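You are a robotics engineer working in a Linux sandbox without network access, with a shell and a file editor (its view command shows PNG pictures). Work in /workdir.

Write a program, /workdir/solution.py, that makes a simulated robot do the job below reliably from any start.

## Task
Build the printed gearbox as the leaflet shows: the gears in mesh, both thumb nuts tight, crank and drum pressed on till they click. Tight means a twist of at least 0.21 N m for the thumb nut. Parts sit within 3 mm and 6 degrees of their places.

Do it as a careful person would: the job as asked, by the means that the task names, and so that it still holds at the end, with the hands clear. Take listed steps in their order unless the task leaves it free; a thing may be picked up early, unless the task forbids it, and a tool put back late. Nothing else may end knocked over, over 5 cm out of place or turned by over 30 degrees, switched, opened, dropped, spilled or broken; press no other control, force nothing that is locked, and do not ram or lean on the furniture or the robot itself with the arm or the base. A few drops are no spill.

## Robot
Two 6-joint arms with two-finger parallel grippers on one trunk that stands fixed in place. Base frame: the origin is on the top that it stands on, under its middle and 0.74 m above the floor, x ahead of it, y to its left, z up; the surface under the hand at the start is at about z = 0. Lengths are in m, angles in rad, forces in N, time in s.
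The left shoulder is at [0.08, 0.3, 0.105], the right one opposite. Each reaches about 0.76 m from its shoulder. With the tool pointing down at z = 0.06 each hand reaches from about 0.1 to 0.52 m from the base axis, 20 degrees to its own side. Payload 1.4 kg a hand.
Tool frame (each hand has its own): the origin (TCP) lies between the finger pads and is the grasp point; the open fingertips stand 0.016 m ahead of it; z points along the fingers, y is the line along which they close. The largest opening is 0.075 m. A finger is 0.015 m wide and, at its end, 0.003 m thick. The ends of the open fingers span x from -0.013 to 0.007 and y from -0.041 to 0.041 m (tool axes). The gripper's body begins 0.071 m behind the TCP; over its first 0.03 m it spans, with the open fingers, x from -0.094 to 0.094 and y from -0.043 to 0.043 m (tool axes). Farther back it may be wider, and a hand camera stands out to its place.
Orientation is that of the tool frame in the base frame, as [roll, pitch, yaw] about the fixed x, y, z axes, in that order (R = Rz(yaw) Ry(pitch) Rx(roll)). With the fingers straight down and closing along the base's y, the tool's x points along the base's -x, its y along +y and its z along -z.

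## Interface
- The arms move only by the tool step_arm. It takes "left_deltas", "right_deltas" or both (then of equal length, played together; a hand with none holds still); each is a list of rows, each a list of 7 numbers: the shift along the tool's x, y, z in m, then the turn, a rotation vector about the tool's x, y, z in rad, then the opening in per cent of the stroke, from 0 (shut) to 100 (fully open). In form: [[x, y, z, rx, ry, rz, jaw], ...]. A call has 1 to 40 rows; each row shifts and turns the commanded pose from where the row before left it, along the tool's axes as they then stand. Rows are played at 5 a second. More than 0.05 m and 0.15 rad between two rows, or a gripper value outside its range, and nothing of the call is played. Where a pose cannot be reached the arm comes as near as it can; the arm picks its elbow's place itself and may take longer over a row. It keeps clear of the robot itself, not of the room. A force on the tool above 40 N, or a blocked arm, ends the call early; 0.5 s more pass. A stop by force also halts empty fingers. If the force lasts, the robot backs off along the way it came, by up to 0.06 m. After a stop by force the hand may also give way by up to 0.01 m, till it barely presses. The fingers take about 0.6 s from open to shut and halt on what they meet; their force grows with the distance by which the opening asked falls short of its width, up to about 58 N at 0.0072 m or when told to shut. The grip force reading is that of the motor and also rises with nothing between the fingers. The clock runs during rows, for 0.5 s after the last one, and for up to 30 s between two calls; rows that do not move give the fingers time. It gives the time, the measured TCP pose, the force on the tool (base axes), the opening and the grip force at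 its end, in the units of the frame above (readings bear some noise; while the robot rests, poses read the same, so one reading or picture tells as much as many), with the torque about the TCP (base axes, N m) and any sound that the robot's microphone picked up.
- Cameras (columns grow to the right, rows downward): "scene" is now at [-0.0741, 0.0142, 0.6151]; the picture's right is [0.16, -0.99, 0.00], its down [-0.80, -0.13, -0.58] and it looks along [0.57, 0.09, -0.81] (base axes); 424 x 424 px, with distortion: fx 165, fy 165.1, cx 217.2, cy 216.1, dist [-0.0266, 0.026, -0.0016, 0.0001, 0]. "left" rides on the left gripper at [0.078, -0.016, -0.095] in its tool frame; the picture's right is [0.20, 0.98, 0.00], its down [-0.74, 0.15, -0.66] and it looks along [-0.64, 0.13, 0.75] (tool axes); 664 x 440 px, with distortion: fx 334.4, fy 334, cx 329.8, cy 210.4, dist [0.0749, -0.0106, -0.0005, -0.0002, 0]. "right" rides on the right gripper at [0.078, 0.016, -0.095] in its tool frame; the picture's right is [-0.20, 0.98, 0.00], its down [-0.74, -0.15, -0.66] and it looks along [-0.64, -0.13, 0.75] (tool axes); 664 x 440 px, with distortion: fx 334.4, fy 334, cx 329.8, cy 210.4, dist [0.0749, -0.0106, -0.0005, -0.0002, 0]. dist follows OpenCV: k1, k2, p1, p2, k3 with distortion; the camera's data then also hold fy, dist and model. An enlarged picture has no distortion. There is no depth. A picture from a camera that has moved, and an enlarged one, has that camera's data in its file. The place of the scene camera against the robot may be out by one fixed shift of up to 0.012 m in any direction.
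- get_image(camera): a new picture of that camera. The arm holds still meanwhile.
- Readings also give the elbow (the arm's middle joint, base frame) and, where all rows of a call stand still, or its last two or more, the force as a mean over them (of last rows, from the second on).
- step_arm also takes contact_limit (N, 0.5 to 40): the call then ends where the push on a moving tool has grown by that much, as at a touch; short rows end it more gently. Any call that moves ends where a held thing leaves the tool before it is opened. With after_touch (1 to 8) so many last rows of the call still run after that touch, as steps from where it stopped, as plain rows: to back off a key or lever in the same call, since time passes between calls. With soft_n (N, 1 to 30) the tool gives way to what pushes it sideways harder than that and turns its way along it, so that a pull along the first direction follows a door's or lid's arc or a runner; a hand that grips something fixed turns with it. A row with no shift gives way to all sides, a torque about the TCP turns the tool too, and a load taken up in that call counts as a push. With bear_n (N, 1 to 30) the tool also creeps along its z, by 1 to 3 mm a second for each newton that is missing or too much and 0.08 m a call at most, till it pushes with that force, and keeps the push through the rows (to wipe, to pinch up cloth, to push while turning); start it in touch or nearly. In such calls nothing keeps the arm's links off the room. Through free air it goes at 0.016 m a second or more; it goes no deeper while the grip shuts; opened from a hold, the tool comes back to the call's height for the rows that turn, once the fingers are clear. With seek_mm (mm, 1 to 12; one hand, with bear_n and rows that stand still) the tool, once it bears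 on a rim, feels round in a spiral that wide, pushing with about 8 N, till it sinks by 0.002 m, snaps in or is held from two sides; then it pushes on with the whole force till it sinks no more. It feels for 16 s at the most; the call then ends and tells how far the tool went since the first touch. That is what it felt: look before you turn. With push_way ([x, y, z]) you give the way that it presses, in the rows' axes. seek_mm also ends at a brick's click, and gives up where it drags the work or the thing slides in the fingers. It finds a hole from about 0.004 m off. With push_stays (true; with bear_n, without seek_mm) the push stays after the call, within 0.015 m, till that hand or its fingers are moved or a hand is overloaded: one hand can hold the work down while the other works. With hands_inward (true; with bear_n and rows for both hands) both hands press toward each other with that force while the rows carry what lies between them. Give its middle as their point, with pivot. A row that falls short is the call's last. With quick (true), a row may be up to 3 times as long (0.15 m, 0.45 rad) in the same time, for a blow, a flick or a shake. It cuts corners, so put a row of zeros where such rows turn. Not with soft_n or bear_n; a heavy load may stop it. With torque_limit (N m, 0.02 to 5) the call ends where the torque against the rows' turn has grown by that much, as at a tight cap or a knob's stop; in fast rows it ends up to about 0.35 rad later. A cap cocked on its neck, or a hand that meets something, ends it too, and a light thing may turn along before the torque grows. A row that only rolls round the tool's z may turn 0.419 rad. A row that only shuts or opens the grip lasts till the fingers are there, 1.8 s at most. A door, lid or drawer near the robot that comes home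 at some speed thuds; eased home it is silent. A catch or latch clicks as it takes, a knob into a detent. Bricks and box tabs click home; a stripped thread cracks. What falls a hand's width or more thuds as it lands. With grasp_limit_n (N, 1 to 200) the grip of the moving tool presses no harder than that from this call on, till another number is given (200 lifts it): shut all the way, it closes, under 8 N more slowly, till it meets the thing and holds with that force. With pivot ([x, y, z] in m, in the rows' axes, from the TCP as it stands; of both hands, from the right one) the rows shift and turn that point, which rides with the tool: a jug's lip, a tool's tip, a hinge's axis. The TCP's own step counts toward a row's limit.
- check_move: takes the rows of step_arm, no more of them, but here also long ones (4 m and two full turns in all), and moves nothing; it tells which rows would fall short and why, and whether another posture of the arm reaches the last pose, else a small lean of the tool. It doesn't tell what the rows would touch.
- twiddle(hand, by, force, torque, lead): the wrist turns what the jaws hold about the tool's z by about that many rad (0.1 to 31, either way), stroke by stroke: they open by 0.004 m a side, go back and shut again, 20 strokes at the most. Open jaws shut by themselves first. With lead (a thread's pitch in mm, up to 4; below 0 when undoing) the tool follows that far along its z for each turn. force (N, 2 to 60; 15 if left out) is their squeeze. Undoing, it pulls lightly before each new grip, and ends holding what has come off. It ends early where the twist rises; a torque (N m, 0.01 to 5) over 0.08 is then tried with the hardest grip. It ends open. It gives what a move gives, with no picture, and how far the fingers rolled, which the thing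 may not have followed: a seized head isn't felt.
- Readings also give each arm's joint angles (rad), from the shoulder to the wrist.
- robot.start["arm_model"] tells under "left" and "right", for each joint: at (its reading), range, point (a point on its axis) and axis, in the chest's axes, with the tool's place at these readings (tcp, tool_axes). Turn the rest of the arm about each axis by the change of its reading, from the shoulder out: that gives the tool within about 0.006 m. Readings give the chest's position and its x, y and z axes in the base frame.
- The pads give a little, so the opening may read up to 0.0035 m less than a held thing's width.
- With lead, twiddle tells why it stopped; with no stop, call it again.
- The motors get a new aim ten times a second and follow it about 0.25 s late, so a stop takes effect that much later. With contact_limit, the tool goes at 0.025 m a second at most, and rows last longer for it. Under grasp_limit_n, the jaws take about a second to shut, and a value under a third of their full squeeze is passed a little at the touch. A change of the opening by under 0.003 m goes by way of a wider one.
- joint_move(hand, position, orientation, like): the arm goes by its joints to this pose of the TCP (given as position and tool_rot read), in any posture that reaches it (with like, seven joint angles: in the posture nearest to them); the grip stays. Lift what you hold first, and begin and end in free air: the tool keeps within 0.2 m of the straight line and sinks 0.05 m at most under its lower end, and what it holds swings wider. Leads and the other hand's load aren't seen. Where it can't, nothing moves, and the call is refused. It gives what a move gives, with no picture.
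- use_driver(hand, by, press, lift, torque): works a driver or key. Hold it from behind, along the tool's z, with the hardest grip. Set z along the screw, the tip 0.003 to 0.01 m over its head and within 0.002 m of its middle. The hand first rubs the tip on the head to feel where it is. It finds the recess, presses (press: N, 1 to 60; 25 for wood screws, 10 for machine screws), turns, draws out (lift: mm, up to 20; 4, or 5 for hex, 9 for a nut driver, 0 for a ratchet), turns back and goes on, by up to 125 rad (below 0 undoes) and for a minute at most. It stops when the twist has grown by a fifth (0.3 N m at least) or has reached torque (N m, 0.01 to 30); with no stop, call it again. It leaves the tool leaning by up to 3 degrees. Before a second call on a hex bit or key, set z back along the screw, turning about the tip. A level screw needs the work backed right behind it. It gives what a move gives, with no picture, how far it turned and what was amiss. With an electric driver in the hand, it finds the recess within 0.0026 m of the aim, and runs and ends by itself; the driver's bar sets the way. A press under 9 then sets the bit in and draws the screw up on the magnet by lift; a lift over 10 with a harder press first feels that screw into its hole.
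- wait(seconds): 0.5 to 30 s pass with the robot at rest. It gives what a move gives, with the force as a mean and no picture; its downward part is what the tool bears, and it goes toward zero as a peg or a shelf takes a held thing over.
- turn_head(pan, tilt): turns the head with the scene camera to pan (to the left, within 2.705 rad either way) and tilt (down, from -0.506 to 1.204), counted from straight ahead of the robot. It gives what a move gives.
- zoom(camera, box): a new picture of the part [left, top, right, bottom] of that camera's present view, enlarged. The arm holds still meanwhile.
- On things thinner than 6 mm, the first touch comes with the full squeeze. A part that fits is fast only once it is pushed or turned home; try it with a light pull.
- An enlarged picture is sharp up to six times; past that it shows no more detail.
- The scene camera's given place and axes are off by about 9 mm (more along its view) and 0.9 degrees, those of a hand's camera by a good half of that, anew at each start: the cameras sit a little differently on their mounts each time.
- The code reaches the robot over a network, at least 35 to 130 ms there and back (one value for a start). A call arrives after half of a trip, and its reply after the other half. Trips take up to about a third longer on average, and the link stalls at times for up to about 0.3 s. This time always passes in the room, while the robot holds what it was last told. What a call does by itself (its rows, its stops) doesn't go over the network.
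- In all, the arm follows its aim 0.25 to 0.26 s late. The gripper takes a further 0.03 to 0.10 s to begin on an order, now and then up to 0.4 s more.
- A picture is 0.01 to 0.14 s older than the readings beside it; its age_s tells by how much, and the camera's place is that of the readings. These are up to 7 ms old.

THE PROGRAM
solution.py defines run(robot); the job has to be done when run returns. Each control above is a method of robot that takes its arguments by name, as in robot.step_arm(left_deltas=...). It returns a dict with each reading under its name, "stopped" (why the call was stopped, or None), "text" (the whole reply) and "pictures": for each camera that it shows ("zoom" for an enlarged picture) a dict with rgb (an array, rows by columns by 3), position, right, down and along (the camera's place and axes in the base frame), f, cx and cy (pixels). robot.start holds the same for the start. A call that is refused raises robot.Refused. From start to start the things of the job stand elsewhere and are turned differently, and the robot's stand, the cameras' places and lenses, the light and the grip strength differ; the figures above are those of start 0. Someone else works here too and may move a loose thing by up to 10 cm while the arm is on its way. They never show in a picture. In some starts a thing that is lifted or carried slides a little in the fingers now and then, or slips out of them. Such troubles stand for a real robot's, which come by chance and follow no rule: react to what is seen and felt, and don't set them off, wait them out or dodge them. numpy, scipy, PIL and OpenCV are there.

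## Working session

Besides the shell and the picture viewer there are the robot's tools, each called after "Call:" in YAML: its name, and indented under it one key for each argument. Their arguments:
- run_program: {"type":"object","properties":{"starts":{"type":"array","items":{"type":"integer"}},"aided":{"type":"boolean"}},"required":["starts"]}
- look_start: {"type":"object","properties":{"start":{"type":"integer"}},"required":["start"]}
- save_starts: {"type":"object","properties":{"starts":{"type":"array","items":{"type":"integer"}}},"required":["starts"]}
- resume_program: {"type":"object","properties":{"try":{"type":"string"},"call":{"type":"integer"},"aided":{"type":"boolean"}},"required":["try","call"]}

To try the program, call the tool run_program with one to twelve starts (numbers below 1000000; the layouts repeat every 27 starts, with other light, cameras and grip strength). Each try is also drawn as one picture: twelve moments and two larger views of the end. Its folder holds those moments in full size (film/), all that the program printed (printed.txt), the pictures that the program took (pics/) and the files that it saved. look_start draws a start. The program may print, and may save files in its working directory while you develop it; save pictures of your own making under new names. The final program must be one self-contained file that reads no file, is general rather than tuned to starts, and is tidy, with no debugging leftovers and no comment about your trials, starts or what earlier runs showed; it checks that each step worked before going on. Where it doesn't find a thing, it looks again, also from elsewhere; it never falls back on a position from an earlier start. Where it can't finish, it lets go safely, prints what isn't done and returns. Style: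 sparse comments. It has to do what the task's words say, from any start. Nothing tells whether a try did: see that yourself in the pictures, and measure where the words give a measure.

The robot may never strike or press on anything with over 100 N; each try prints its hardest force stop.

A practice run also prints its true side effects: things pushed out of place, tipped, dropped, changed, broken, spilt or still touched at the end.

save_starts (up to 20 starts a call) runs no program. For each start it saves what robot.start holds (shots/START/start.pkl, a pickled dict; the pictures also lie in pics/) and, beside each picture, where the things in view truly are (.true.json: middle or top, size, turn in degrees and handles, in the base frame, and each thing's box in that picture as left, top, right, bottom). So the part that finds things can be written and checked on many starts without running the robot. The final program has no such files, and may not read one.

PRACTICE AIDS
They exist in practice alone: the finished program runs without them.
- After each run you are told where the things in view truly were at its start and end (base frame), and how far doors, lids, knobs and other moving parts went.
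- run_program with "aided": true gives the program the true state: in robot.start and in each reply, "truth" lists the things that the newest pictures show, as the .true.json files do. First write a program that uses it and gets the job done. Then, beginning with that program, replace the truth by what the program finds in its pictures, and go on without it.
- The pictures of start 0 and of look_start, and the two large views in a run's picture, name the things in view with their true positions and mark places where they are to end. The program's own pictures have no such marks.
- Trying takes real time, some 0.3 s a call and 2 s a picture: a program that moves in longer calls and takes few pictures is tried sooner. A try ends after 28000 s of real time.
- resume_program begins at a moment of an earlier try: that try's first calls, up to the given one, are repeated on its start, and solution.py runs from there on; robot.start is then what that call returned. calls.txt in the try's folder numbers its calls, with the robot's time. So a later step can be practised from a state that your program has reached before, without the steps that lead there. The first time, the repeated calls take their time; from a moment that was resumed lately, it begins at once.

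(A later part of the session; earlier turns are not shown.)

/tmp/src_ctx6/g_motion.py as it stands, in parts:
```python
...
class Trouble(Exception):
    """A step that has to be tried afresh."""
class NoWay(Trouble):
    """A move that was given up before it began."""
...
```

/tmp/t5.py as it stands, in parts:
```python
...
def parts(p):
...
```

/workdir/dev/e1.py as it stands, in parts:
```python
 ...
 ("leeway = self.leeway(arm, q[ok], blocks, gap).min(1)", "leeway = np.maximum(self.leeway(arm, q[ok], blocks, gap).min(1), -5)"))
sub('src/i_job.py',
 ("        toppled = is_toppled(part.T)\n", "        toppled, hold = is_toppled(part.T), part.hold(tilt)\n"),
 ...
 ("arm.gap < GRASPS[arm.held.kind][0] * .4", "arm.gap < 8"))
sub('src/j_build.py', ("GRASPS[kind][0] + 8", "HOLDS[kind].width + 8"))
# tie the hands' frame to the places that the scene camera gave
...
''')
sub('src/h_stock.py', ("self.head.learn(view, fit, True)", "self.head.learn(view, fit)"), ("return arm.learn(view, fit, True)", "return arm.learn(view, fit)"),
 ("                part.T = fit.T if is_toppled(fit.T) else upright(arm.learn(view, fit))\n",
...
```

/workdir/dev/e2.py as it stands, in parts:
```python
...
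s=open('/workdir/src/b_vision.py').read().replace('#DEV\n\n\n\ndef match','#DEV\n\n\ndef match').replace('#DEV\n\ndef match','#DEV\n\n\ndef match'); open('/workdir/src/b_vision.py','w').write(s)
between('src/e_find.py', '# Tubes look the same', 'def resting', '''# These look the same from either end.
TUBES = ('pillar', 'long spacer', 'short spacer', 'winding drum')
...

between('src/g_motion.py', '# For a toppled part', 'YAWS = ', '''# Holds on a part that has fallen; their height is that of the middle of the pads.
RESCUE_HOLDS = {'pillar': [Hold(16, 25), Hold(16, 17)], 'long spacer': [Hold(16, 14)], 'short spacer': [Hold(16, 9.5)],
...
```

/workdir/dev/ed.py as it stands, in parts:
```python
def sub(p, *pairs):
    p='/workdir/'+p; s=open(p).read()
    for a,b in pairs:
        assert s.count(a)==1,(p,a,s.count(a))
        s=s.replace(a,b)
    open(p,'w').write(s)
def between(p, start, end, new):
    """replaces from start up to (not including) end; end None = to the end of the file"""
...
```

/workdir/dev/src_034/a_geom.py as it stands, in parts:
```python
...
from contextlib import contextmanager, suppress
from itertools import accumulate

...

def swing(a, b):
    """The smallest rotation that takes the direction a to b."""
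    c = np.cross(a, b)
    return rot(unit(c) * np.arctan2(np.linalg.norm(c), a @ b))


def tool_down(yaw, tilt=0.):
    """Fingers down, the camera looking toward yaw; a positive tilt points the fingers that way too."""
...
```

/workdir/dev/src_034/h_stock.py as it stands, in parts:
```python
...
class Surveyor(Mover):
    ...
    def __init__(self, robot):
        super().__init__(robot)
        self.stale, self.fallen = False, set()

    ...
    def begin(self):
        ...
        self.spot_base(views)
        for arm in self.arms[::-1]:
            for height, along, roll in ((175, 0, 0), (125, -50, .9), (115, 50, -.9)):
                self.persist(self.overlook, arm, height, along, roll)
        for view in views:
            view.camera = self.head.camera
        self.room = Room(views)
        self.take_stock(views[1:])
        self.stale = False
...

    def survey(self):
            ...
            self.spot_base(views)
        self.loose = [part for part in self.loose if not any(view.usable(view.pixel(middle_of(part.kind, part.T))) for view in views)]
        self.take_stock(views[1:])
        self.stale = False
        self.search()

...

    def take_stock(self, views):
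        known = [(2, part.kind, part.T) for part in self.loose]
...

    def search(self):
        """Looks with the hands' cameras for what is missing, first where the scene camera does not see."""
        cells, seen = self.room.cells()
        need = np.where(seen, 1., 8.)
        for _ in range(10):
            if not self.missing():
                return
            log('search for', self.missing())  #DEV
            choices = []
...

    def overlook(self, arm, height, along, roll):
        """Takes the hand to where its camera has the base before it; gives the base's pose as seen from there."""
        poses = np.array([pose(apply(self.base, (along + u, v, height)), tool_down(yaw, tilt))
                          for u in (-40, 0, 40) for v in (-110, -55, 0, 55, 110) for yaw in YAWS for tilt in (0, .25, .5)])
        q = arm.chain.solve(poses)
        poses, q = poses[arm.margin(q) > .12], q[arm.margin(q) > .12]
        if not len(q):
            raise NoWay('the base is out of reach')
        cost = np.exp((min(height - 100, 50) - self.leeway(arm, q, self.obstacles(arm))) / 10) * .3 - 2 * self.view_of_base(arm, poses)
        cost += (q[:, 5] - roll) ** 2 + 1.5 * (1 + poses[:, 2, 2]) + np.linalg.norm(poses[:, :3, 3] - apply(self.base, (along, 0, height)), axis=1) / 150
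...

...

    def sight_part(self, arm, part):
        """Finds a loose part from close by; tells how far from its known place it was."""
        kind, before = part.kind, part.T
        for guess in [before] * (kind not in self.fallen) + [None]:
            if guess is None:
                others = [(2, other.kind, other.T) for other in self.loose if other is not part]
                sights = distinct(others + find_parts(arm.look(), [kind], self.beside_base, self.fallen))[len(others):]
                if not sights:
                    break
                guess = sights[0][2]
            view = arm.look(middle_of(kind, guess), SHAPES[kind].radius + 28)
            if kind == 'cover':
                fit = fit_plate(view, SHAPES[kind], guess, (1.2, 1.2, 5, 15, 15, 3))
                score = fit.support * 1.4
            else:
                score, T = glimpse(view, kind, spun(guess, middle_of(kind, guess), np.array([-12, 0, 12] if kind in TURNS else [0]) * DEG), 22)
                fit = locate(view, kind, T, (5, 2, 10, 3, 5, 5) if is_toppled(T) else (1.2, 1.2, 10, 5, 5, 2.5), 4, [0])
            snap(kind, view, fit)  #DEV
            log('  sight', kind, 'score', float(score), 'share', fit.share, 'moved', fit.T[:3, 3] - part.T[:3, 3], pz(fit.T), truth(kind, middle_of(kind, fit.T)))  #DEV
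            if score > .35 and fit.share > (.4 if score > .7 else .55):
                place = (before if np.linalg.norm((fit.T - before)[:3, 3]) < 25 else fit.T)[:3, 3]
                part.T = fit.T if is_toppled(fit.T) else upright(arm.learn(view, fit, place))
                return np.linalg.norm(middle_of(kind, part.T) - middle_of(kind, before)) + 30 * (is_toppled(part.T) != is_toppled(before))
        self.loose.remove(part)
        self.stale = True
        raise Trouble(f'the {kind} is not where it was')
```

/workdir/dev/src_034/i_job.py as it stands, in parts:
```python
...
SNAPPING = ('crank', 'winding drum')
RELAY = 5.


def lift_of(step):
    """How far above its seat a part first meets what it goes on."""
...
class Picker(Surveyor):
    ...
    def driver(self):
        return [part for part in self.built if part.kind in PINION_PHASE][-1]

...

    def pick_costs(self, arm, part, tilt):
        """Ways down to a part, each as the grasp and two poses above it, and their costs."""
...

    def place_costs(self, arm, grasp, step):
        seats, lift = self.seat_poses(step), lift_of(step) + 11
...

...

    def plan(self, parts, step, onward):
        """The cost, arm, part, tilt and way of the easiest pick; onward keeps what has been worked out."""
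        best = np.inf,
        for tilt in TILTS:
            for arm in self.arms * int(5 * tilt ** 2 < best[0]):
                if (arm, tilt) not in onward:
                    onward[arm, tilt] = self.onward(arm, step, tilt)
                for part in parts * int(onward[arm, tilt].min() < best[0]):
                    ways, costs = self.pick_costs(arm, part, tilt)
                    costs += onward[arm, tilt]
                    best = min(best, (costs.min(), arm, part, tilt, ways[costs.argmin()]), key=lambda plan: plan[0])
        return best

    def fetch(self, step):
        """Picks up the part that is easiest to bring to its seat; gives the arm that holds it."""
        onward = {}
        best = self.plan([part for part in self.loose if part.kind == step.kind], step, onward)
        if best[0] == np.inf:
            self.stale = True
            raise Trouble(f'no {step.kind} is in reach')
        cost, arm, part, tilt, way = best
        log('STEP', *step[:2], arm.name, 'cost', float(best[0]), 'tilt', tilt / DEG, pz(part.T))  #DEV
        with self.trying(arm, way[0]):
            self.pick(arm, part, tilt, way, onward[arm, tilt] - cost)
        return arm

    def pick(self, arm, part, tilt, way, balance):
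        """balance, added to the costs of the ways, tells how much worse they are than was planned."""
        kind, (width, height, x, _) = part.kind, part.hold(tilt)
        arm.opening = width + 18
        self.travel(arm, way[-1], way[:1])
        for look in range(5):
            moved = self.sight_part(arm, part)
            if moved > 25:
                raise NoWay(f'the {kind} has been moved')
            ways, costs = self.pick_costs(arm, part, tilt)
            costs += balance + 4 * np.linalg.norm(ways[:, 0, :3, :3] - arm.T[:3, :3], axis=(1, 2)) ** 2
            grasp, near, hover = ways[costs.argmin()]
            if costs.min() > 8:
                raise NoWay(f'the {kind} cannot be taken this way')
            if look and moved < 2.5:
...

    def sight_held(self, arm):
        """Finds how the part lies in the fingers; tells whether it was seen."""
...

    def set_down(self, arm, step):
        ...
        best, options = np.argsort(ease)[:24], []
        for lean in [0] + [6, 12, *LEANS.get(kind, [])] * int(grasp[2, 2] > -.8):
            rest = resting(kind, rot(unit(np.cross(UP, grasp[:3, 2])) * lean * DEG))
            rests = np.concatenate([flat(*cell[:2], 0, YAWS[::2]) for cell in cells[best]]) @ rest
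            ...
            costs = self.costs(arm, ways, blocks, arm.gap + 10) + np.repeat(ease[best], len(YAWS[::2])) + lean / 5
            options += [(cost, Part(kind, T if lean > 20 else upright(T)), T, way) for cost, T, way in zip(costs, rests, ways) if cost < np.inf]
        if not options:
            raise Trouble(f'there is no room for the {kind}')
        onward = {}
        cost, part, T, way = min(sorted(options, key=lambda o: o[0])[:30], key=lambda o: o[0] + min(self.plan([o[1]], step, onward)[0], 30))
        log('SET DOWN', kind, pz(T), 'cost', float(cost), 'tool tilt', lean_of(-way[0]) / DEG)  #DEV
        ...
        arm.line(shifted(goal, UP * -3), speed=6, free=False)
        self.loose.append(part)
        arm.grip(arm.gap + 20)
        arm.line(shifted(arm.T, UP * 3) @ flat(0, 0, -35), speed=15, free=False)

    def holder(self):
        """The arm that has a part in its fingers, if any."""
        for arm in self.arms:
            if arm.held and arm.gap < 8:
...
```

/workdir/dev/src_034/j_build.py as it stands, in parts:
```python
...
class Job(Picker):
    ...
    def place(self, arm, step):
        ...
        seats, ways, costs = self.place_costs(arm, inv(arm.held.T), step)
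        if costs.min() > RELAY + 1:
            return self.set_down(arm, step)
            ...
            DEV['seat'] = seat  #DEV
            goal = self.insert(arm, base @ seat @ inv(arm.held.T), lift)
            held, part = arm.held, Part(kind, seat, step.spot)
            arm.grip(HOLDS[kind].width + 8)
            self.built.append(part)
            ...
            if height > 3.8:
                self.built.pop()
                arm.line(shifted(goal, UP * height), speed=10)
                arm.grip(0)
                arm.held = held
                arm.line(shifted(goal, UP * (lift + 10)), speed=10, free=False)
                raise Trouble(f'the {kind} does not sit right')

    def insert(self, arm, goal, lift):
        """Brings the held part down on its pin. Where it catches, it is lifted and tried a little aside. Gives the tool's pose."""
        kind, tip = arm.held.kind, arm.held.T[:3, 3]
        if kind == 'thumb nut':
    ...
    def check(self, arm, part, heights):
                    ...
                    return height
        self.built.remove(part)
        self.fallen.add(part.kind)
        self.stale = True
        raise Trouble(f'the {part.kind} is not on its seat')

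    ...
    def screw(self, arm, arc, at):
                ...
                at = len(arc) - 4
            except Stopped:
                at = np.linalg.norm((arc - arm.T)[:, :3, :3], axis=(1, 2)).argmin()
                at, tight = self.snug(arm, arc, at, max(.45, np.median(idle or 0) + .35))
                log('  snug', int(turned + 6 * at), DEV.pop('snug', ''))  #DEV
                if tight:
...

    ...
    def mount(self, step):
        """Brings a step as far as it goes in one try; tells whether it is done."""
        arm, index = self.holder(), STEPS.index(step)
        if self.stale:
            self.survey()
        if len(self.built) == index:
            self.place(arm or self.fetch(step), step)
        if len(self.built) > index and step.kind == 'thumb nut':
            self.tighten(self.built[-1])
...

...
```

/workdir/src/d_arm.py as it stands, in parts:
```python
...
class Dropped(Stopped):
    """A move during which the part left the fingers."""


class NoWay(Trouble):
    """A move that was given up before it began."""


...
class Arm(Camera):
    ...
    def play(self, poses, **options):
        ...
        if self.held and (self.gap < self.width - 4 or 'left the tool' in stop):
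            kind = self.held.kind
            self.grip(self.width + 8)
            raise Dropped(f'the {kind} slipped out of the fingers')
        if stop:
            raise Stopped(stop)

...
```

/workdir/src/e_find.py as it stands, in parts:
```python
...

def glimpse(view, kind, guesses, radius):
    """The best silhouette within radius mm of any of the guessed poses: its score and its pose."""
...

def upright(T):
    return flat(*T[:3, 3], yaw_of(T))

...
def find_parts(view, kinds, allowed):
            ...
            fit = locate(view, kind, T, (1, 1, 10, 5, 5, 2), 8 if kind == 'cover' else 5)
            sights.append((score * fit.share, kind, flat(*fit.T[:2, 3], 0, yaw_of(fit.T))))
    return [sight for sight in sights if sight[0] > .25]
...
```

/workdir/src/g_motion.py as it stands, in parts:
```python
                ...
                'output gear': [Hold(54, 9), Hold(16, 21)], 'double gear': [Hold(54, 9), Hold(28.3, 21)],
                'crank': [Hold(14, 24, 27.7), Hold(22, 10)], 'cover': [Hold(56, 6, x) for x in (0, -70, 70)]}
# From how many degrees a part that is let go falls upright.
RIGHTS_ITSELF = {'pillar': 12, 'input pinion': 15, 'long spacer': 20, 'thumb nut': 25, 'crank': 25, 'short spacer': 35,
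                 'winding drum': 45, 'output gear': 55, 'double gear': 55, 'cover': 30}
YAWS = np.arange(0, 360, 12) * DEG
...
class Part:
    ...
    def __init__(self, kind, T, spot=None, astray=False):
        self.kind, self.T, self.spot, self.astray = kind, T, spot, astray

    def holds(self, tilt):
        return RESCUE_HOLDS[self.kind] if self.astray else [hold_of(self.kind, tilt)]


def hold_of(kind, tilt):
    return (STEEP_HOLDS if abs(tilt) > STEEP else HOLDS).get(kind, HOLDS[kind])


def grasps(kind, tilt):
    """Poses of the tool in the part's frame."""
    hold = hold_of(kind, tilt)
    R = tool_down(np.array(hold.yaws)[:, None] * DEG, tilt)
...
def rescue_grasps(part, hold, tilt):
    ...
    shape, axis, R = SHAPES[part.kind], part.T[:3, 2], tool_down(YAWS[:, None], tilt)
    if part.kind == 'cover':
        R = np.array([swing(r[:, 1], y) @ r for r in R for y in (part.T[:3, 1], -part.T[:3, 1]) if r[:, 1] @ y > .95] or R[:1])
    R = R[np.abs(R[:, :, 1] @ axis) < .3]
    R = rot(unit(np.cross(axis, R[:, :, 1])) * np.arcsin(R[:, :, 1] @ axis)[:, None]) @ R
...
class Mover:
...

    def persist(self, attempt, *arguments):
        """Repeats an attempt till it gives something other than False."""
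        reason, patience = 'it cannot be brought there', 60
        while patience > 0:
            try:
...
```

```bash
cd /workdir/dev && cat > e3.py <<'E'
from ed import *
sub('src/g_motion.py',
('''    if part.kind == 'cover':
        R = np.array([swing(r[:, 1], y) @ r for r in R for y in (part.T[:3, 1], -part.T[:3, 1]) if r[:, 1] @ y > .95] or R[:1])
''', ''),
(""", Hold(22, 10)], 'cover': [Hold(56, 6, x) for x in (0, -70, 70)]}""", """, Hold(22, 10)]}"""),
(", 'double gear': 55, 'cover': 30}", ", 'double gear': 55}"),
('''        self.kind, self.T, self.spot, self.astray = kind, T, spot, astray

    def holds(self, tilt):
        return RESCUE_HOLDS[self.kind] if self.astray else [hold_of(self.kind, tilt)]
''', '''        self.kind, self.T, self.spot, self.astray = kind, T, spot, astray

    @property
    def middle(self):
        return middle_of(self.kind, self.T)

    @property
    def needs_rescue(self):
        return self.astray and self.kind in RESCUE_HOLDS

    def holds(self, tilt):
        return RESCUE_HOLDS[self.kind] if self.needs_rescue else [hold_of(self.kind, tilt)]
'''))
sub('src/a_geom.py', ('''def swing(a, b):
    """The smallest rotation that takes the direction a to b."""
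    c = np.cross(a, b)
    return rot(unit(c) * np.arctan2(np.linalg.norm(c), a @ b))


''', ''))
sub('src/h_stock.py',
('''        self.stale, self.fallen = False, set()''', '''        self.stale, self.accident, self.barren = False, None, []'''),
('''        for arm in self.arms[::-1]:
            for height, along, roll in ((175, 0, 0), (125, -50, .9), (115, 50, -.9)):
                self.persist(self.overlook, arm, height, along, roll)
''', '''        for arm in self.arms[::-1]:
            for height, along, roll in ((175, 0, 0), (125, -50, .9), (115, 50, -.9)):
                with suppress(Trouble):
                    self.persist(self.overlook, arm, height, along, roll)
        if self.calibration.cover[-1, -1] > 100:
            raise Trouble('the base is not to be seen from near by')
'''),
('''        self.loose = [part for part in self.loose if not any(view.usable(view.pixel(middle_of(part.kind, part.T))) for view in views)]
        self.take_stock(views[1:])
''', '''        before, self.loose = self.loose, [part for part in self.loose if not any(view.usable(view.pixel(part.middle)) for view in views)]
        self.accident = self.base[:3, 3] if self.accident is None else self.accident
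        self.take_stock(views[1:], before)
'''))
between('src/h_stock.py', '    def take_stock', '    def search', '''    def take_stock(self, views, before=()):
        """Notes the upright parts in the views. After an accident, whatever is new is inspected from near by."""
        known, leads = [(2, part.kind, part.T) for part in self.loose], []
        for quality, kind, T in distinct(known + [s for view in views for s in find_parts(view, sorted(set(self.missing())), self.beside_base)])[len(known):]:
            part = Part(kind, T)
            same = [old for old in before if old.kind == kind and np.hypot(*(old.middle - part.middle)[:2]) < 12]
            if kind in self.missing() and (same or self.accident is None or kind == 'cover'):
                self.loose.append(same[0] if same else part)
                log('  stock', kind, quality, pz(T), truth(kind, middle_of(kind, T))) if not same else 0  #DEV
            else:
                leads.append((-quality, kind, part.middle))
        if self.accident is not None:
            for kind in sorted(set(self.missing()) - {'cover'}):
                leads += [(unlike, kind, point) for view in views for unlike, point in self.strays(view, kind, view.ground(view.centre, 15))]
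            odds = lambda lead: lead[0] + np.linalg.norm(lead[2] - self.accident) / 200 + self.fruitless(*lead[1:])
            tried = []
            for _, kind, point in sorted(leads, key=odds):
                fresh = all(np.linalg.norm(point - other) > 22 for other in tried + [part.middle for part in self.loose if part.kind == kind])
                if kind in self.missing() and fresh and len(tried) < 4 and self.fruitless(kind, point) < 3:
                    tried.append(point)
                    with suppress(Trouble):
                        self.inspect(kind, point)

    def fruitless(self, kind, point):
        return sum(other == kind and np.linalg.norm(point - place) < 22 for other, place in self.barren)

    def sifted(self, view, kind, without=None):
        """The view without the known things that have this part's colour."""
        view, colour = copy(view), COLOUR[kind]
        view.blind, view.maps = view.blind.copy(), dict(view.maps)
        things = [(part.kind, T @ part.T) for parts, T in ((self.loose, np.eye(4)), (self.built, self.base)) for part in parts if part is not without]
        for other, T in things:
            if COLOUR[other] == colour or {COLOUR[other], colour} == {'yellow', 'brass'}:
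                view.hide(SHAPES[other].hulls, T, 2.5 * view.scale(T[:3, 3]))
        scale = view.scale(self.base[:3, 3])
        view.hide([corners for corners, hue in LABELS if hue == colour], self.base, 2 * scale)
        if colour == 'white':
            # On the grey plates, only what is brighter than they are counts as white.
            plates = np.zeros_like(view.blind)
            for other, T in [('base', self.base)] + [thing for thing in things if thing[0] == 'cover']:
                view.paint(plates, SHAPES[other].hulls, T)
            grey = plates * view.colour('white')
            blur = lambda a: cv2.blur(a, (int(70 * scale) | 1,) * 2)
            brighter = ramp(view.level - blur(grey * view.level) / (blur(grey) + 1e-4), .08, .18)
            view.maps['white'] = view.colour('white') * np.where(cv2.distanceTransform(1 - plates, cv2.DIST_L2, 3) < 4 * scale, brighter, 1)
        return view

    def strays(self, view, kind, point):
        """Patches of a part's colour that nothing known accounts for."""
        found = patches(self.sifted(view, kind), kind, point)
        return [(unlike, X) for unlike, X in found if self.room.allowed(X[None])[0] and clearance(BODY, X[None], 0) > -20]

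    def vantage(self, arm, point, rays):
        """The cost and the pose of a steep, clear view of a point, from another side than along rays."""
        R = np.concatenate([tool_down(YAWS[:, None], tilt) for tilt in (-.5, -.25, 0, .25, .5)] * 3)
        distance, ray = np.repeat([165, 210, 270], len(R) // 3), R @ arm.eye[:3, :3] @ unit(np.array([0, -.25, 1]))
        poses, blocks = pose(point - ray * distance[:, None] - R @ arm.eye[:3, 3], R), self.obstacles(arm)
        cost = self.costs(arm, shifted(poses, UP * np.array([0, -18])[:, None, None]).swapaxes(0, 1), blocks, 75) + distance / 150 + 3 * (1 + ray[:, 2])
        cost += 2. * (clearance(blocks, point - ray[:, None] * np.arange(25, 80, 10)[:, None], 6) < 0)
        cost += sum(5 * np.exp(-(np.linalg.norm(ray - other, axis=1) / .45) ** 2) for other in rays)
        return cost.min(), poses[cost.argmin()]

    def inspect(self, kind, point):
        """Looks from two sides at what lies near a point, and takes it into stock if it is such a part."""
        log('INSPECT', kind, point, truth(kind, point))  #DEV
        self.barren.append((kind, point))
        arm, views, rays = min(self.arms, key=lambda arm: self.vantage(arm, point, [])[0]), [], []
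        weight, pull = .02 * np.eye(3), .02 * point
        for _ in range(2):
            cost, T = self.vantage(arm, point, rays)
            if cost == np.inf:
                raise NoWay(f'the {kind} is out of sight')
            self.shunned.append((arm, T))
            arm.opening = 75
            self.travel(arm, T)
            view = arm.look(point, SHAPES[kind].radius + 45)
            found = self.strays(view, kind, point)
            snap('wide_' + kind, self.sifted(view, kind))  #DEV
            log('  patches', [(round(float(u), 1), X - point) for u, X in found])  #DEV
            if not found:
                raise Trouble(f'there is no {kind}')
            rays.append(unit(min(found, key=lambda patch: patch[0] + np.linalg.norm(patch[1] - point) / 20)[1] - view.camera[:3, 3]))
            across = np.eye(3) - np.outer(rays[-1], rays[-1])
            weight, pull = weight + across, pull + across @ view.camera[:3, 3]
            point = np.linalg.solve(weight, pull)
            views.append(self.sifted(arm.look(point, SHAPES[kind].radius + 20), kind))
        if DEV.get('collect'): keep('inspect', (kind, point, [(v.rgb, v.f, v.centre, v.camera, v.blind, arm.table, v.maps.get('white')) for v in views], [t for t in DEV['truth'] if t['name'] == kind]))  #DEV
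        quality, T = any_pose(views, kind, point)
        if quality > .35 and all(np.linalg.norm(middle_of(kind, T) - part.middle) > 15 for part in self.loose):
            if kind in TUBES and T[2, 2] < 0:
                T = T @ pose(2 * SHAPES[kind].middle, rot((0, np.pi, 0)))
            astray = lean_of(T) > 7 * DEG or T[2, 3] > 6
            self.loose.append(Part(kind, T if astray else upright(T), astray=astray))
            self.barren.pop()

''')
sub('src/h_stock.py',
('''        need = np.where(seen, 1., 8.)
        for _ in range(10):
''', '''        need = np.where(seen, 1., 8.)
        if self.accident is not None:
            need *= 1 + 20 * np.exp(-np.linalg.norm(cells - self.accident, axis=1) / 80)
        for _ in range(10 if self.accident is None else 6):
'''),
('''        poses = np.array([pose(apply(self.base, (along + u, v, height)), tool_down(yaw, tilt))
                          for u in (-40, 0, 40) for v in (-110, -55, 0, 55, 110) for yaw in YAWS for tilt in (0, .25, .5)])
        q = arm.chain.solve(poses)
        poses, q = poses[arm.margin(q) > .12], q[arm.margin(q) > .12]
        if not len(q):
            raise NoWay('the base is out of reach')
''', '''        offsets = box(np.arange(-240, 241, 40), np.arange(-275, 276, 55), [0])
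        places = apply(self.base, offsets[np.argsort(np.linalg.norm(offsets, axis=1))] + (along, 0, height))
        poses = pose(places[:, None], np.concatenate([tool_down(YAWS[:, None], tilt) for tilt in (0, .25, .5)])).reshape(-1, 4, 4)
        poses = poses[arm.margin(arm.chain.solve(poses)) > .12][:1200]
        if not len(poses):
            raise NoWay('the base is out of reach')
        q = arm.chain.solve(poses)
'''))
between('src/h_stock.py', '    def sight_part', None, '''    def sight_part(self, arm, part):
        """Finds a loose part from close by; tells how far from its known place it was."""
        kind, before = part.kind, part.T
        for guess in [before] + [None] * (not part.astray):
            if guess is None:
                others = [(2, other.kind, other.T) for other in self.loose if other is not part]
                sights = distinct(others + find_parts(arm.look(), [kind], self.beside_base))[len(others):]
                if not sights:
                    break
                guess = sights[0][2]
            view = arm.look(middle_of(kind, guess), SHAPES[kind].radius + 28)
            if kind == 'cover':
                fit = fit_plate(view, SHAPES[kind], guess, (1.2, 1.2, 5, 15, 15, 3))
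                score = fit.support * 1.4
            else:
                view = self.sifted(view, kind, part) if part.astray else view
                score, T = glimpse(view, kind, spun(guess, middle_of(kind, guess), np.array([-12, 0, 12] if kind in TURNS else [0]) * DEG), 22)
                fit = locate(view, kind, T, (3, 3, 10, 5, 5, 5) if part.astray else (1.2, 1.2, 10, 5, 5, 2.5), 4, [0])
            snap(kind, view, fit)  #DEV
            log('  sight', kind, 'score', float(score), 'share', fit.share, 'moved', fit.T[:3, 3] - part.T[:3, 3], pz(fit.T), truth(kind, middle_of(kind, fit.T)))  #DEV
            if score > .35 and fit.share > (.4 if score > .7 or part.astray else .55) and (part.astray or lean_of(fit.T) < 10 * DEG):
                place = (before if np.linalg.norm((fit.T - before)[:3, 3]) < 25 else fit.T)[:3, 3]
                part.T = fit.T if part.astray else upright(arm.learn(view, fit, place))
                return np.linalg.norm(part.middle - middle_of(kind, before))
        self.mislay(part, self.loose)
        raise Trouble(f'the {kind} is not where it was')

    def mislay(self, part, parts):
        parts.remove(part)
        self.stale, self.accident = True, part.middle if parts is self.loose else apply(self.base, part.middle)
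''')
sub('src/a_geom.py', ('from itertools', 'from copy import copy\nfrom itertools'))

sub('src/i_job.py',
('''        return [part for part in self.built if part.kind in PINION_PHASE][-1]''', '''        return [part for part in self.built if part.kind in PINION_PHASE][-1]'''))
between('src/i_job.py', '    def pick_costs', '    def place_costs', '''    def pick_costs(self, arm, part, hold, tilt):
        """Ways down to a part, each as the grasp and two poses above it, and their costs."""
        G, askew = rescue_grasps(part, hold, tilt) if part.needs_rescue else (part.T @ grasps(part.kind, tilt), 0)
        top = np.ptp(apply(part.T, SHAPES[part.kind].vertices)[:, 2]) - (1.5 if part.needs_rescue else hold.height)
        ways = np.stack([G @ flat(0, 0, -back) for back in (0, top / 2 + 4, top + 22)], 1)
        costs = self.costs(arm, ways, self.obstacles(arm, part), hold.width + (12 if part.astray else 18))
        if part.needs_rescue:
            balls, body = hand_balls(hold.width + 3, arm.eye[:3, 3]), [block(flat(x, 0), 0, 0, r, z, 0) for x, r, z in COLUMNS[part.kind]]
            costs[clearance(body, apply(inv(part.T) @ ways[:, :2], balls[:, :3]), balls[:, 3]).min(1) < -1] = np.inf
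            costs += np.maximum(askew / DEG - 20, 0) / 10 + 10 * (askew / DEG > 42 + RIGHTS_ITSELF[part.kind])
        return ways, costs

''')
between('src/i_job.py', '    def plan(', '    def sight_held', '''    def plan(self, parts, step, onward):
        """The easiest pick of one of the parts; onward keeps what has been worked out."""
        best = Plan(np.inf, *[None] * 6)
        for tilt, arm, part in product(TILTS, self.arms, parts):
            if not part.needs_rescue and 5 * tilt ** 2 < best.cost and (arm, tilt) not in onward:
                onward[arm, tilt] = self.onward(arm, step, tilt)
            after = RELAY if part.needs_rescue else onward.get((arm, tilt), np.inf)
            for hold in part.holds(tilt) * int(np.min(after) < best.cost):
                ways, costs = self.pick_costs(arm, part, hold, tilt)
                costs += after
                if costs.min() < best.cost:
                    best = Plan(costs.min(), arm, part, hold, tilt, ways[costs.argmin()], after)
        return best

    def fetch(self, step):
        """Picks up a fallen part of this kind, else the one that is easiest to bring to its seat; gives the arm that holds it."""
        for astray in (True, False):
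            plan = self.plan([part for part in self.loose if part.kind == step.kind and part.astray == astray], step, {})
            if plan.arm:
                log('STEP', *step[:2], plan.arm.name, 'cost', float(plan.cost), 'tilt', plan.tilt / DEG, plan.hold[:3], pz(plan.part.T), 'ASTRAY' * bool(astray))  #DEV
                with self.trying(plan.arm, plan.way[0]):
                    self.pick(*plan)
                return plan.arm
        self.stale = True
        raise Trouble(f'no {step.kind} is in reach')

    def pick(self, cost, arm, part, hold, tilt, way, after):
        kind, blocks, hover = part.kind, self.obstacles(arm, part), arm.chain.solve(way[-1])
        arm.opening = opening = hold.width + (12 if part.astray else 18)
        above = self.rise(arm, hover, blocks)[-1]
        if self.leeway(arm, hover, blocks, opening) < 3 * arm.doubt(way[-1], of_tool=True)[3:].max() and self.in_view(arm, arm.chain.forward(above), part.middle[None]):
            self.travel(arm, above, way[::-2])
            if self.sight_part(arm, part) > 25:
                raise NoWay(f'the {kind} has been moved')
        self.travel(arm, way[-1], way[:1])
        for look in range(5):
            moved = self.sight_part(arm, part)
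            if moved > 25:
                raise NoWay(f'the {kind} has been moved')
            ways, costs = self.pick_costs(arm, part, hold, tilt)
            costs += after + 4 * np.linalg.norm(ways[:, 0, :3, :3] - arm.T[:3, :3], axis=(1, 2)) ** 2
            grasp, near, hover = ways[costs.argmin()]
            if costs.min() > cost + 8:
                raise NoWay(f'the {kind} cannot be taken this way')
            if look and moved < 2.5:
                break
            arm.line(hover @ flat(0, 0, 10), speed=15)
        arm.line(near, grasp, speed=10)
        arm.settle(grasp, PAD)
        log('  grasp miss', apply(inv(grasp), apply(arm.T, PAD)) - PAD)  #DEV
        arm.grip(0)
        log('  gap', float(arm.gap), 'of', hold.width)  #DEV
        if not hold.width - 5 < arm.gap < hold.width + 3:
            arm.grip(opening)
            arm.line(hover, speed=15)
            raise Trouble(f'the fingers missed the {kind}')
        self.loose.remove(part)
        H = inv(arm.T) @ part.T
        H = shifted(H, (0, -apply(H, (hold.x, 0, hold.height))[1], 0))
        arm.held = Part(kind, right_way_up(kind, H, -UP), astray=part.astray)
        arm.line(shifted(arm.T, UP * 4), shifted(arm.T, UP * 30) if part.astray else hover, speed=15)

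''')
sub('src/h_stock.py', ('''            if kind in TUBES and T[2, 2] < 0:
                T = T @ pose(2 * SHAPES[kind].middle, rot((0, np.pi, 0)))
''', '''            T = right_way_up(kind, T, UP)
'''))
sub('src/e_find.py', ('''def glimpse(view''', '''def right_way_up(kind, T, up):
    """The pose, with a tube's top taken to be the end that points along up."""
    return T @ pose(2 * SHAPES[kind].middle, rot((0, np.pi, 0))) if kind in TUBES and T[:3, 2] @ up < 0 else T


def glimpse(view'''))
sub('src/a_geom.py', ('import accumulate', 'import accumulate, product'))
sub('src/i_job.py', ('RELAY = 5.\n', '''RELAY = 5.
# after: what it costs to bring the part to its seat in each of the grasps.
Plan = namedtuple('Plan', 'cost arm part hold tilt way after')
'''),
('''        for lean in [0] + [6, 12, *LEANS.get(kind, [])] * int(grasp[2, 2] > -.8):
''', '''        leans = [lean for lean in (6, 12, 20, 28, 36, 45, 54) if lean <= RIGHTS_ITSELF.get(kind, 0)] + [90, 100]
        for lean in [0] + [lean for lean in leans if grasp[2, 2] > -.8 and lean * DEG < lean_of(-grasp)]:
'''),
('''            options += [(cost, Part(kind, T if lean > 20 else upright(T)), T, way) for cost, T, way in zip(costs, rests, ways) if cost < np.inf]
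''', '''            options += [(cost, Part(kind, T if lean > 60 else upright(T, 0), astray=lean > 60), T, way) for cost, T, way in zip(costs, rests, ways) if cost < np.inf]
'''),
('''min(self.plan([o[1]], step, onward)[0], 30))''', '''min(self.plan([o[1]], step, onward).cost, 30))'''),
('''        self.loose.append(part)
        arm.grip(arm.gap + 20)
''', '''        self.loose.append(part)
        if part.astray:
            self.mislay(part, self.loose)
        arm.grip(arm.gap + 20)
'''))
between('src/i_job.py', '    def holder', None, '''    def holder(self):
        return next((arm for arm in self.arms if arm.held), None)
''')
sub('src/e_find.py', ('''def upright(T):
    return flat(*T[:3, 3], yaw_of(T))''', '''def upright(T, z=None):
    return flat(*T[:2, 3], T[2, 3] if z is None else z, yaw_of(T))'''),
("flat(*fit.T[:2, 3], 0, yaw_of(fit.T))))", "upright(fit.T, 0)))"))
sub('src/j_build.py',
('''        if costs.min() > RELAY + 1:''', '''        if costs.min() > RELAY + 1 or arm.held.needs_rescue:'''),
('''            goal = self.insert(arm, base @ seat @ inv(arm.held.T), lift)
            held, part = arm.held, Part(kind, seat, step.spot)
''', '''            held, part, goal = arm.held, Part(kind, seat, step.spot), base @ seat @ inv(arm.held.T)
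            with suppress(Dropped):
                goal = self.insert(arm, goal, lift)
'''),
('''                arm.held = held
''', '''                arm.held = held
                arm.width = max(arm.width, HOLDS[kind].width - 2)
'''),
('''        self.built.remove(part)
        self.fallen.add(part.kind)
        self.stale = True
''', '''        self.mislay(part, self.built)
'''),
('''            except Stopped:
                at = np.linalg.norm((arc - arm.T)[:, :3, :3], axis=(1, 2)).argmin()
                at, tight = self.snug(arm, arc, at, max(.45, np.median(idle or 0) + .35))
''', '''            except Stopped as stop:
                at = np.linalg.norm((arc - arm.T)[:, :3, :3], axis=(1, 2)).argmin()
                if 'torque' not in str(stop):
                    raise
                at, tight = self.snug(arm, arc, at, max(.45, np.median(idle or 0) + .35))
'''),
('''        arm, index = self.holder(), STEPS.index(step)
        if self.stale:
            self.survey()
        if len(self.built) == index:
            self.place(arm or self.fetch(step), step)
''', '''        index = STEPS.index(step)
        if self.stale:
            self.survey()
        if len(self.built) == index:
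            arm = self.holder() or self.fetch(step)
            self.place(arm, step)
'''))
E
python3 e3.py; grep -n "doubt" ../src/*.py | cut -c1-170
```

```text
../src/d_arm.py:86:    def doubt(self, T, is_base=False):
../src/d_arm.py:96:        doubt = np.array([.1 * DEG] * 3 + [.4] * 3 if is_base else [.1 * DEG, .1 * DEG, 1e3, 5, 5, .4])
../src/d_arm.py:97:        noise = fit.cover * (1 if is_base else 4) + play @ play.T + np.diag(doubt ** 2)
../src/d_arm.py:277:        doubt = np.sqrt(np.diag(self.calibration.cover)[self.states[3:5]].max())
../src/d_arm.py:278:        view.hide(fingers(self.gap) + [PALM], self.T, view.f / 115 * (.3 + doubt))
../src/h_stock.py:236:            sigma = 1.5 * arm.doubt(self.base, True) + (.3, .3, .3, 1, 1, 1)
../src/i_job.py:82:        if self.leeway(arm, hover, blocks, opening) < 3 * arm.doubt(way[-1], of_tool=True)[3:].max() and self.in_view(arm, arm.chain.forward(above), pa
```

```bash
cd /workdir/dev && cat > e4.py <<'E'
from ed import *
sub('src/d_arm.py',
('''    """A move during which the part left the fingers."""
''', '''    """A move during which the part left the fingers."""

    def __init__(self, kind, place):
        super().__init__(f'the {kind} slipped out of the fingers')
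        self.place = place
'''),
('''            kind = self.held.kind
            self.grip(self.width + 8)
            raise Dropped(f'the {kind} slipped out of the fingers')
''', '''            drop = Dropped(self.held.kind, self.T[:3, 3] * (1, 1, 0))
            self.grip(self.width + 8)
            raise drop
'''))
sub('src/i_job.py',
('< 3 * arm.doubt(way[-1], of_tool=True)[3:].max() and', '< 25 and'))
sub('src/h_stock.py',
('''        for arm in self.arms[::-1]:
            for height, along, roll in ((175, 0, 0), (125, -50, .9), (115, 50, -.9)):
                with suppress(Trouble):
                    self.persist(self.overlook, arm, height, along, roll)
        if self.calibration.cover[-1, -1] > 100:
''', '''        sights = 0
        for arm, outlook in product(self.arms[::-1], ((175, 0, 0), (125, -50, .9), (115, 50, -.9))):
            with suppress(Trouble):
                self.persist(self.overlook, arm, *outlook, patience=18)
                sights += 1
        if sights < 2:
'''))
sub('src/g_motion.py',
('''    def persist(self, attempt, *arguments):''', '''    def persist(self, attempt, *arguments, patience=80):'''),
('''        reason, patience = 'it cannot be brought there', 60
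''', '''        reason = 'it cannot be brought there'
'''))
sub('src/j_build.py',
('''                self.built.pop()
                arm.line(shifted(goal, UP * height), speed=10)
                arm.grip(0)
                arm.held = held
                arm.width = max(arm.width, HOLDS[kind].width - 2)
''', '''                arm.line(shifted(goal, UP * height), speed=10)
                arm.grip(0)
                if abs(arm.gap - HOLDS[kind].width + 1) < 4:
                    arm.held = held
                    self.built.pop()
                else:
                    arm.grip(HOLDS[kind].width + 8)
                    self.mislay(part, self.built)
'''),
('''        if self.stale:
            self.survey()
        if len(self.built) == index:
            arm = self.holder() or self.fetch(step)
            self.place(arm, step)
''', '''        if self.stale:
            self.survey()
        for part in [part for part in self.loose if part.kind == step.kind and part.astray]:
            seat = min(self.seat_poses(step), key=lambda T: np.linalg.norm(T - part.T))
            if len(self.built) == index and np.abs((seat - part.T)[:3, 2:] / (.1, 3.5)).max() < 1:
                self.loose.remove(part)
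                self.built.append(Part(step.kind, inv(self.base) @ seat, step.spot))
        if len(self.built) == index:
            try:
                self.place(self.holder() or self.fetch(step), step)
            except Dropped as drop:
                self.stale, self.accident = True, drop.place
                raise
'''))
E
python3 e4.py
cat > x18.py <<'E'
class Recovered(Exception): pass
RNG = np.random.default_rng()
class Dropper(Job):
    drop = False
    def travel(self, arm, goal, then=()):
        if not (self.drop and arm.held): return super().travel(arm, goal, then)
        kind = arm.held.kind
        def play(poses, **options):
            del arm.play
            n = max(min(int(RNG.integers(5, 13)), len(poses) - 2), 1)
            rows, arm.command = arm.rows(poses[:n + 2])
            for r in rows[n:]: r[6] = min(100., (arm.gap + 8) / .75)
            arm.read(self.robot.step_arm(**{arm.name + '_deltas': rows}))
            self.drop = False
            log('DROPPED', kind, 'at', pz(arm.T))
            arm.play([arm.command]); arm.play([arm.command])
            raise Stopped('not dropped')
        arm.play = play
        try: return super().travel(arm, goal, then)
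        finally: arm.__dict__.pop('play', None)
class DropJob(Dropper):
    def driver(self): return Part('input pinion', np.eye(4))
    def sight_seated(self, *a): return 0
    def insert(self, arm, goal, lift): raise Recovered
    def plan(self, parts, step, onward):
        if not self.drop: parts = [p for p in parts if not any(np.linalg.norm((p.T - o.T)[:2, 3]) < 12 for o in self.spare)]
        return super().plan(parts, step, onward)
    def fetch(self, step):
        first = self.drop; arm = super().fetch(step)
        if first: self.spare = [p for p in self.loose if p.kind == step.kind]
        return arm
def run(robot):
    robot = Spy(robot); job = DropJob(robot); DEV['job'], DEV['aided'], DEV['collect'] = job, False, True
    job.persist(job.begin)
    kinds = [k for k in dict.fromkeys(s.kind for s in STEPS) if k != 'cover']; RNG.shuffle(kinds); res = []
    for kind in kinds:
        step = next(s for s in STEPS if s.kind == kind); job.drop = True; job.spare = []
        def attempt():
            keep_job(job); job.mount(STEPS[0] if 0 else step); return False
        job.built = []
        globals()['STEPS'] = type('L', (list,), dict(index=lambda s, x: 0))(STEPS)
        try: job.persist(attempt, patience=46)
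        except Recovered: res.append(kind + ' OK'); log('RECOVERED', kind)
        except Trouble as t:
            res.append(kind + ' FAILED ' + str(t)); log('LOST', kind, t, truth(kind, job.accident))
            if kind in job.missing(): job.loose.append(Part(kind, flat(-900, 0)))
        job.drop = False
        try:
            if job.holder(): job.persist(job.set_down, job.holder(), step)
        except Trouble as t: log('cannot set down', t); break
        job.shunned = []
    log('RESULT', res); print(res)
E
cd .. && python3 build.py dev/x18.py && cd dev && cat > t16.py <<'E'
from lib import *
job=load_job('034_start30',100); job.accident=np.array([300,100,0.]); job.barren=[]
for a in job.arms: a.width=0
for p in job.loose+job.built: p.astray=False
t=time.time()
for kind,lean,z in (('crank',90,0),('pillar',90,0),('output gear',138,0),('double gear',180,0),('thumb nut',47,0),('input pinion',100,0),('winding drum',17,0)):
    step=next(s for s in STEPS if s.kind==kind)
    for xy,h in (((330,-120),0),(apply(job.base,(0,28,0))[:2],12)):
        R=rot((lean*DEG,0,0))
        part=Part(kind,flat(*xy,h,.4)@resting(kind,R),astray=True); job.loose.append(part)
        p=job.plan([part],step,{}); job.loose.remove(part)
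        print(kind,lean,h,'cost %.1f'%p.cost,p.arm and (p.arm.name,p.hold[:3],round(p.tilt/DEG),'askew',round(np.arccos(-p.way[0][:3,2]@part.T[:3,2])/DEG)),'%.1fs'%(time.time()-t)); t=time.time()
for a in job.arms:
    c,T=job.vantage(a,apply(job.base,(0,28,20)),[]); print(c,pz(T),time.time()-t)
for k in ('pillar','crank','thumb nut'): print(k,len(orientations(k)))
E
python3 t16.py
```

```text
2117 lines
crank 90 0 cost 10.4 ('right', (14, 24, 27.7), 32, 'askew', 58) 0.7s
crank 90 12 cost 14.2 ('right', (14, 24, 27.7), 48, 'askew', 42) 0.5s
pillar 90 0 cost 10.1 ('right', (16, 17, 0.0), 37, 'askew', 53) 0.4s
pillar 90 12 cost 14.8 ('right', (16, 17, 0.0), 48, 'askew', 42) 0.5s
output gear 138 0 cost 14.3 ('right', (54, 9, 0.0), 42, 'askew', 96) 0.5s
output gear 138 12 cost 29.7 ('right', (16, 21, 0.0), -38, 'askew', 100) 0.5s
double gear 180 0 cost 28.1 ('left', (54, 9, 0.0), 42, 'askew', 138) 1.3s
double gear 180 12 cost 29.7 ('left', (54, 9, 0.0), 48, 'askew', 132) 1.3s
thumb nut 47 0 cost 6.0 ('right', (28, 11, 0.0), 24, 'askew', 22) 0.2s
thumb nut 47 12 cost 9.4 ('right', (28, 11, 0.0), 32, 'askew', 15) 0.2s
input pinion 100 0 cost 20.8 ('right', (16, 22, 0.0), 37, 'askew', 63) 0.4s
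input pinion 100 12 cost 14.2 ('right', (16, 22, 0.0), 48, 'askew', 52) 0.4s
winding drum 17 0 cost 5.2 ('right', (40, 11, 0.0), 0, 'askew', 16) 0.5s
winding drum 17 12 cost 8.2 ('left', (40, 11, 0.0), 0, 'askew', 13) 0.6s
1.7690132176974878 (338.4 162.6 73.3 yaw 168.0 lean 180.0) 0.31370019912719727
2.493311706635806 (359.0 131.8 108.0 yaw 120.0 lean 151.4) 0.3765861988067627
pillar 107
crank 588
thumb nut 189
```

```bash
cd /workdir/dev && python3 - <<'E'
from ed import *
sub('src/g_motion.py', ("{'pillar': 12, 'input pinion': 15, 'long spacer': 20, 'thumb nut': 25, 'crank': 25,", "{'pillar': 13, 'input pinion': 20, 'long spacer': 20, 'thumb nut': 28, 'crank': 28,"),
("'short spacer': 35,\n                 'winding drum': 45, 'output gear': 55, 'double gear': 55}", "'short spacer': 36,\n                 'winding drum': 45, 'output gear': 54, 'double gear': 54}"))
sub('src/i_job.py', ('(6, 12, 20, 28, 36, 45, 54)', '(6, 13, 20, 28, 36, 45, 54)'),
("+ 10 * (askew / DEG > 42 + RIGHTS_ITSELF[part.kind])", "+ 10 * (askew / DEG > 42 + RIGHTS_ITSELF[part.kind]) + part.holds(tilt).index(hold)"))
E
python3 - <<'E'
import sys; sys.path.insert(0,'.')
from lib import *
print(RESCUE_HOLDS['crank'].index(RESCUE_HOLDS['crank'][1]))
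E
cd .. && python3 build.py dev/x18.py
```

```text
1
2117 lines
```

Call:
run_program:
  starts: [0,4]
  aided: true

```text
start 0: the program ran to its end; ended at 352 s after 205 calls; force stops 0; side effects: gb output is still touched; picture: runs/035_start0/film.png
truly, at the start (base frame, m): gearbox base middle [0.308, 0.067, 0.033], turned -85.0 degrees; pillar middle [0.174, -0.022, 0.017], turned 95.0 degrees; pillar middle [0.492, -0.255, 0.017], turned 125.0 degrees; pillar middle [0.276, -0.111, 0.017], turned -2.0 degrees; pillar middle [0.343, -0.207, 0.017], turned 146.0 degrees; short spacer middle [0.208, -0.254, 0.006], turned 43.0 degrees; long spacer middle [0.387, -0.148, 0.011], turned 50.0 degrees; double gear middle [0.205, 0.237, 0.011], turned -8.0 degrees; double gear middle [0.098, 0.067, 0.011], turned 64.0 degrees; output gear middle [0.227, 0.329, 0.017], turned -158.0 degrees; gearbox cover middle [0.43, 0.08, 0.004], turned 81.0 degrees; thumb nut middle [0.568, -0.228, 0.007], turned 61.0 degrees; thumb nut middle [0.523, -0.107, 0.007], turned -130.0 degrees; crank middle [0.281, 0.263, 0.015], turned 4.0 degrees; winding drum middle [0.414, 0.249, 0.009], turned 68.0 degrees; burnt hot end middle [0.435, -0.365, 0.007], turned -90.0 degrees
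truly, at the end (base frame, m): 
['long spacer OK', 'input pinion FAILED there is no free way', 'output gear FAILED there is no room for the output gear']

start 4: the program ran to its end; ended at 397 s after 202 calls; force stops 1, the hardest at 60 N; side effects: gb gear1 is still touched; picture: runs/035_start4/film.png
truly, at the start (base frame, m): gearbox base middle [0.328, 0.04, 0.033], turned -84.0 degrees; pillar middle [0.478, -0.211, 0.017], turned 126.0 degrees; pillar middle [0.154, -0.032, 0.017], turned -119.0 degrees; pillar middle [0.067, -0.083, 0.017], turned 66.0 degrees; pillar middle [0.124, -0.196, 0.017], turned 93.0 degrees; long spacer middle [0.304, -0.125, 0.011], turned 65.0 degrees; double gear middle [0.211, -0.013, 0.011], turned -94.0 degrees; double gear middle [0.271, 0.346, 0.011], turned -170.0 degrees; input pinion middle [0.224, 0.162, 0.028], turned -36.0 degrees; output gear middle [0.324, 0.261, 0.017], turned -92.0 degrees; gearbox cover middle [0.459, 0.09, 0.004], turned -87.0 degrees; thumb nut middle [0.149, 0.012, 0.007], turned -96.0 degrees; thumb nut middle [0.365, -0.174, 0.007], turned -129.0 degrees; crank middle [0.193, 0.075, 0.015], turned -104.0 degrees; winding drum middle [0.436, 0.263, 0.009], turned 24.0 degrees; burnt hot end middle [0.435, -0.365, 0.007], turned -90.0 degrees
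truly, at the end (base frame, m): gearbox base middle [0.328, 0.04, 0.033], turned -84.0 degrees; pillar middle [0.478, -0.211, 0.017], turned 126.0 degrees; pillar middle [0.154, -0.032, 0.017], turned -119.0 degrees; pillar middle [0.067, -0.083, 0.017], turned 66.0 degrees; pillar middle [0.124, -0.196, 0.017], turned 93.0 degrees; long spacer middle [0.304, -0.125, 0.011], turned 65.0 degrees; double gear middle [0.062, 0.049, 0.042], turned -75.0 degrees; gearbox cover middle [0.459, 0.09, 0.004], turned -87.0 degrees; thumb nut middle [0.365, -0.174, 0.007], turned -129.0 degrees; winding drum middle [0.436, 0.263, 0.009], turned 24.0 degrees; new hot end middle [0.305, -0.33, 0.007], turned -90.0 degrees; burnt hot end middle [0.435, -0.365, 0.007], turned -90.0 degrees; print head stand middle [0.315, -0.475, 0.026], turned -90.0 degrees
['crank OK', 'double gear FAILED there is no room for the double gear']
```

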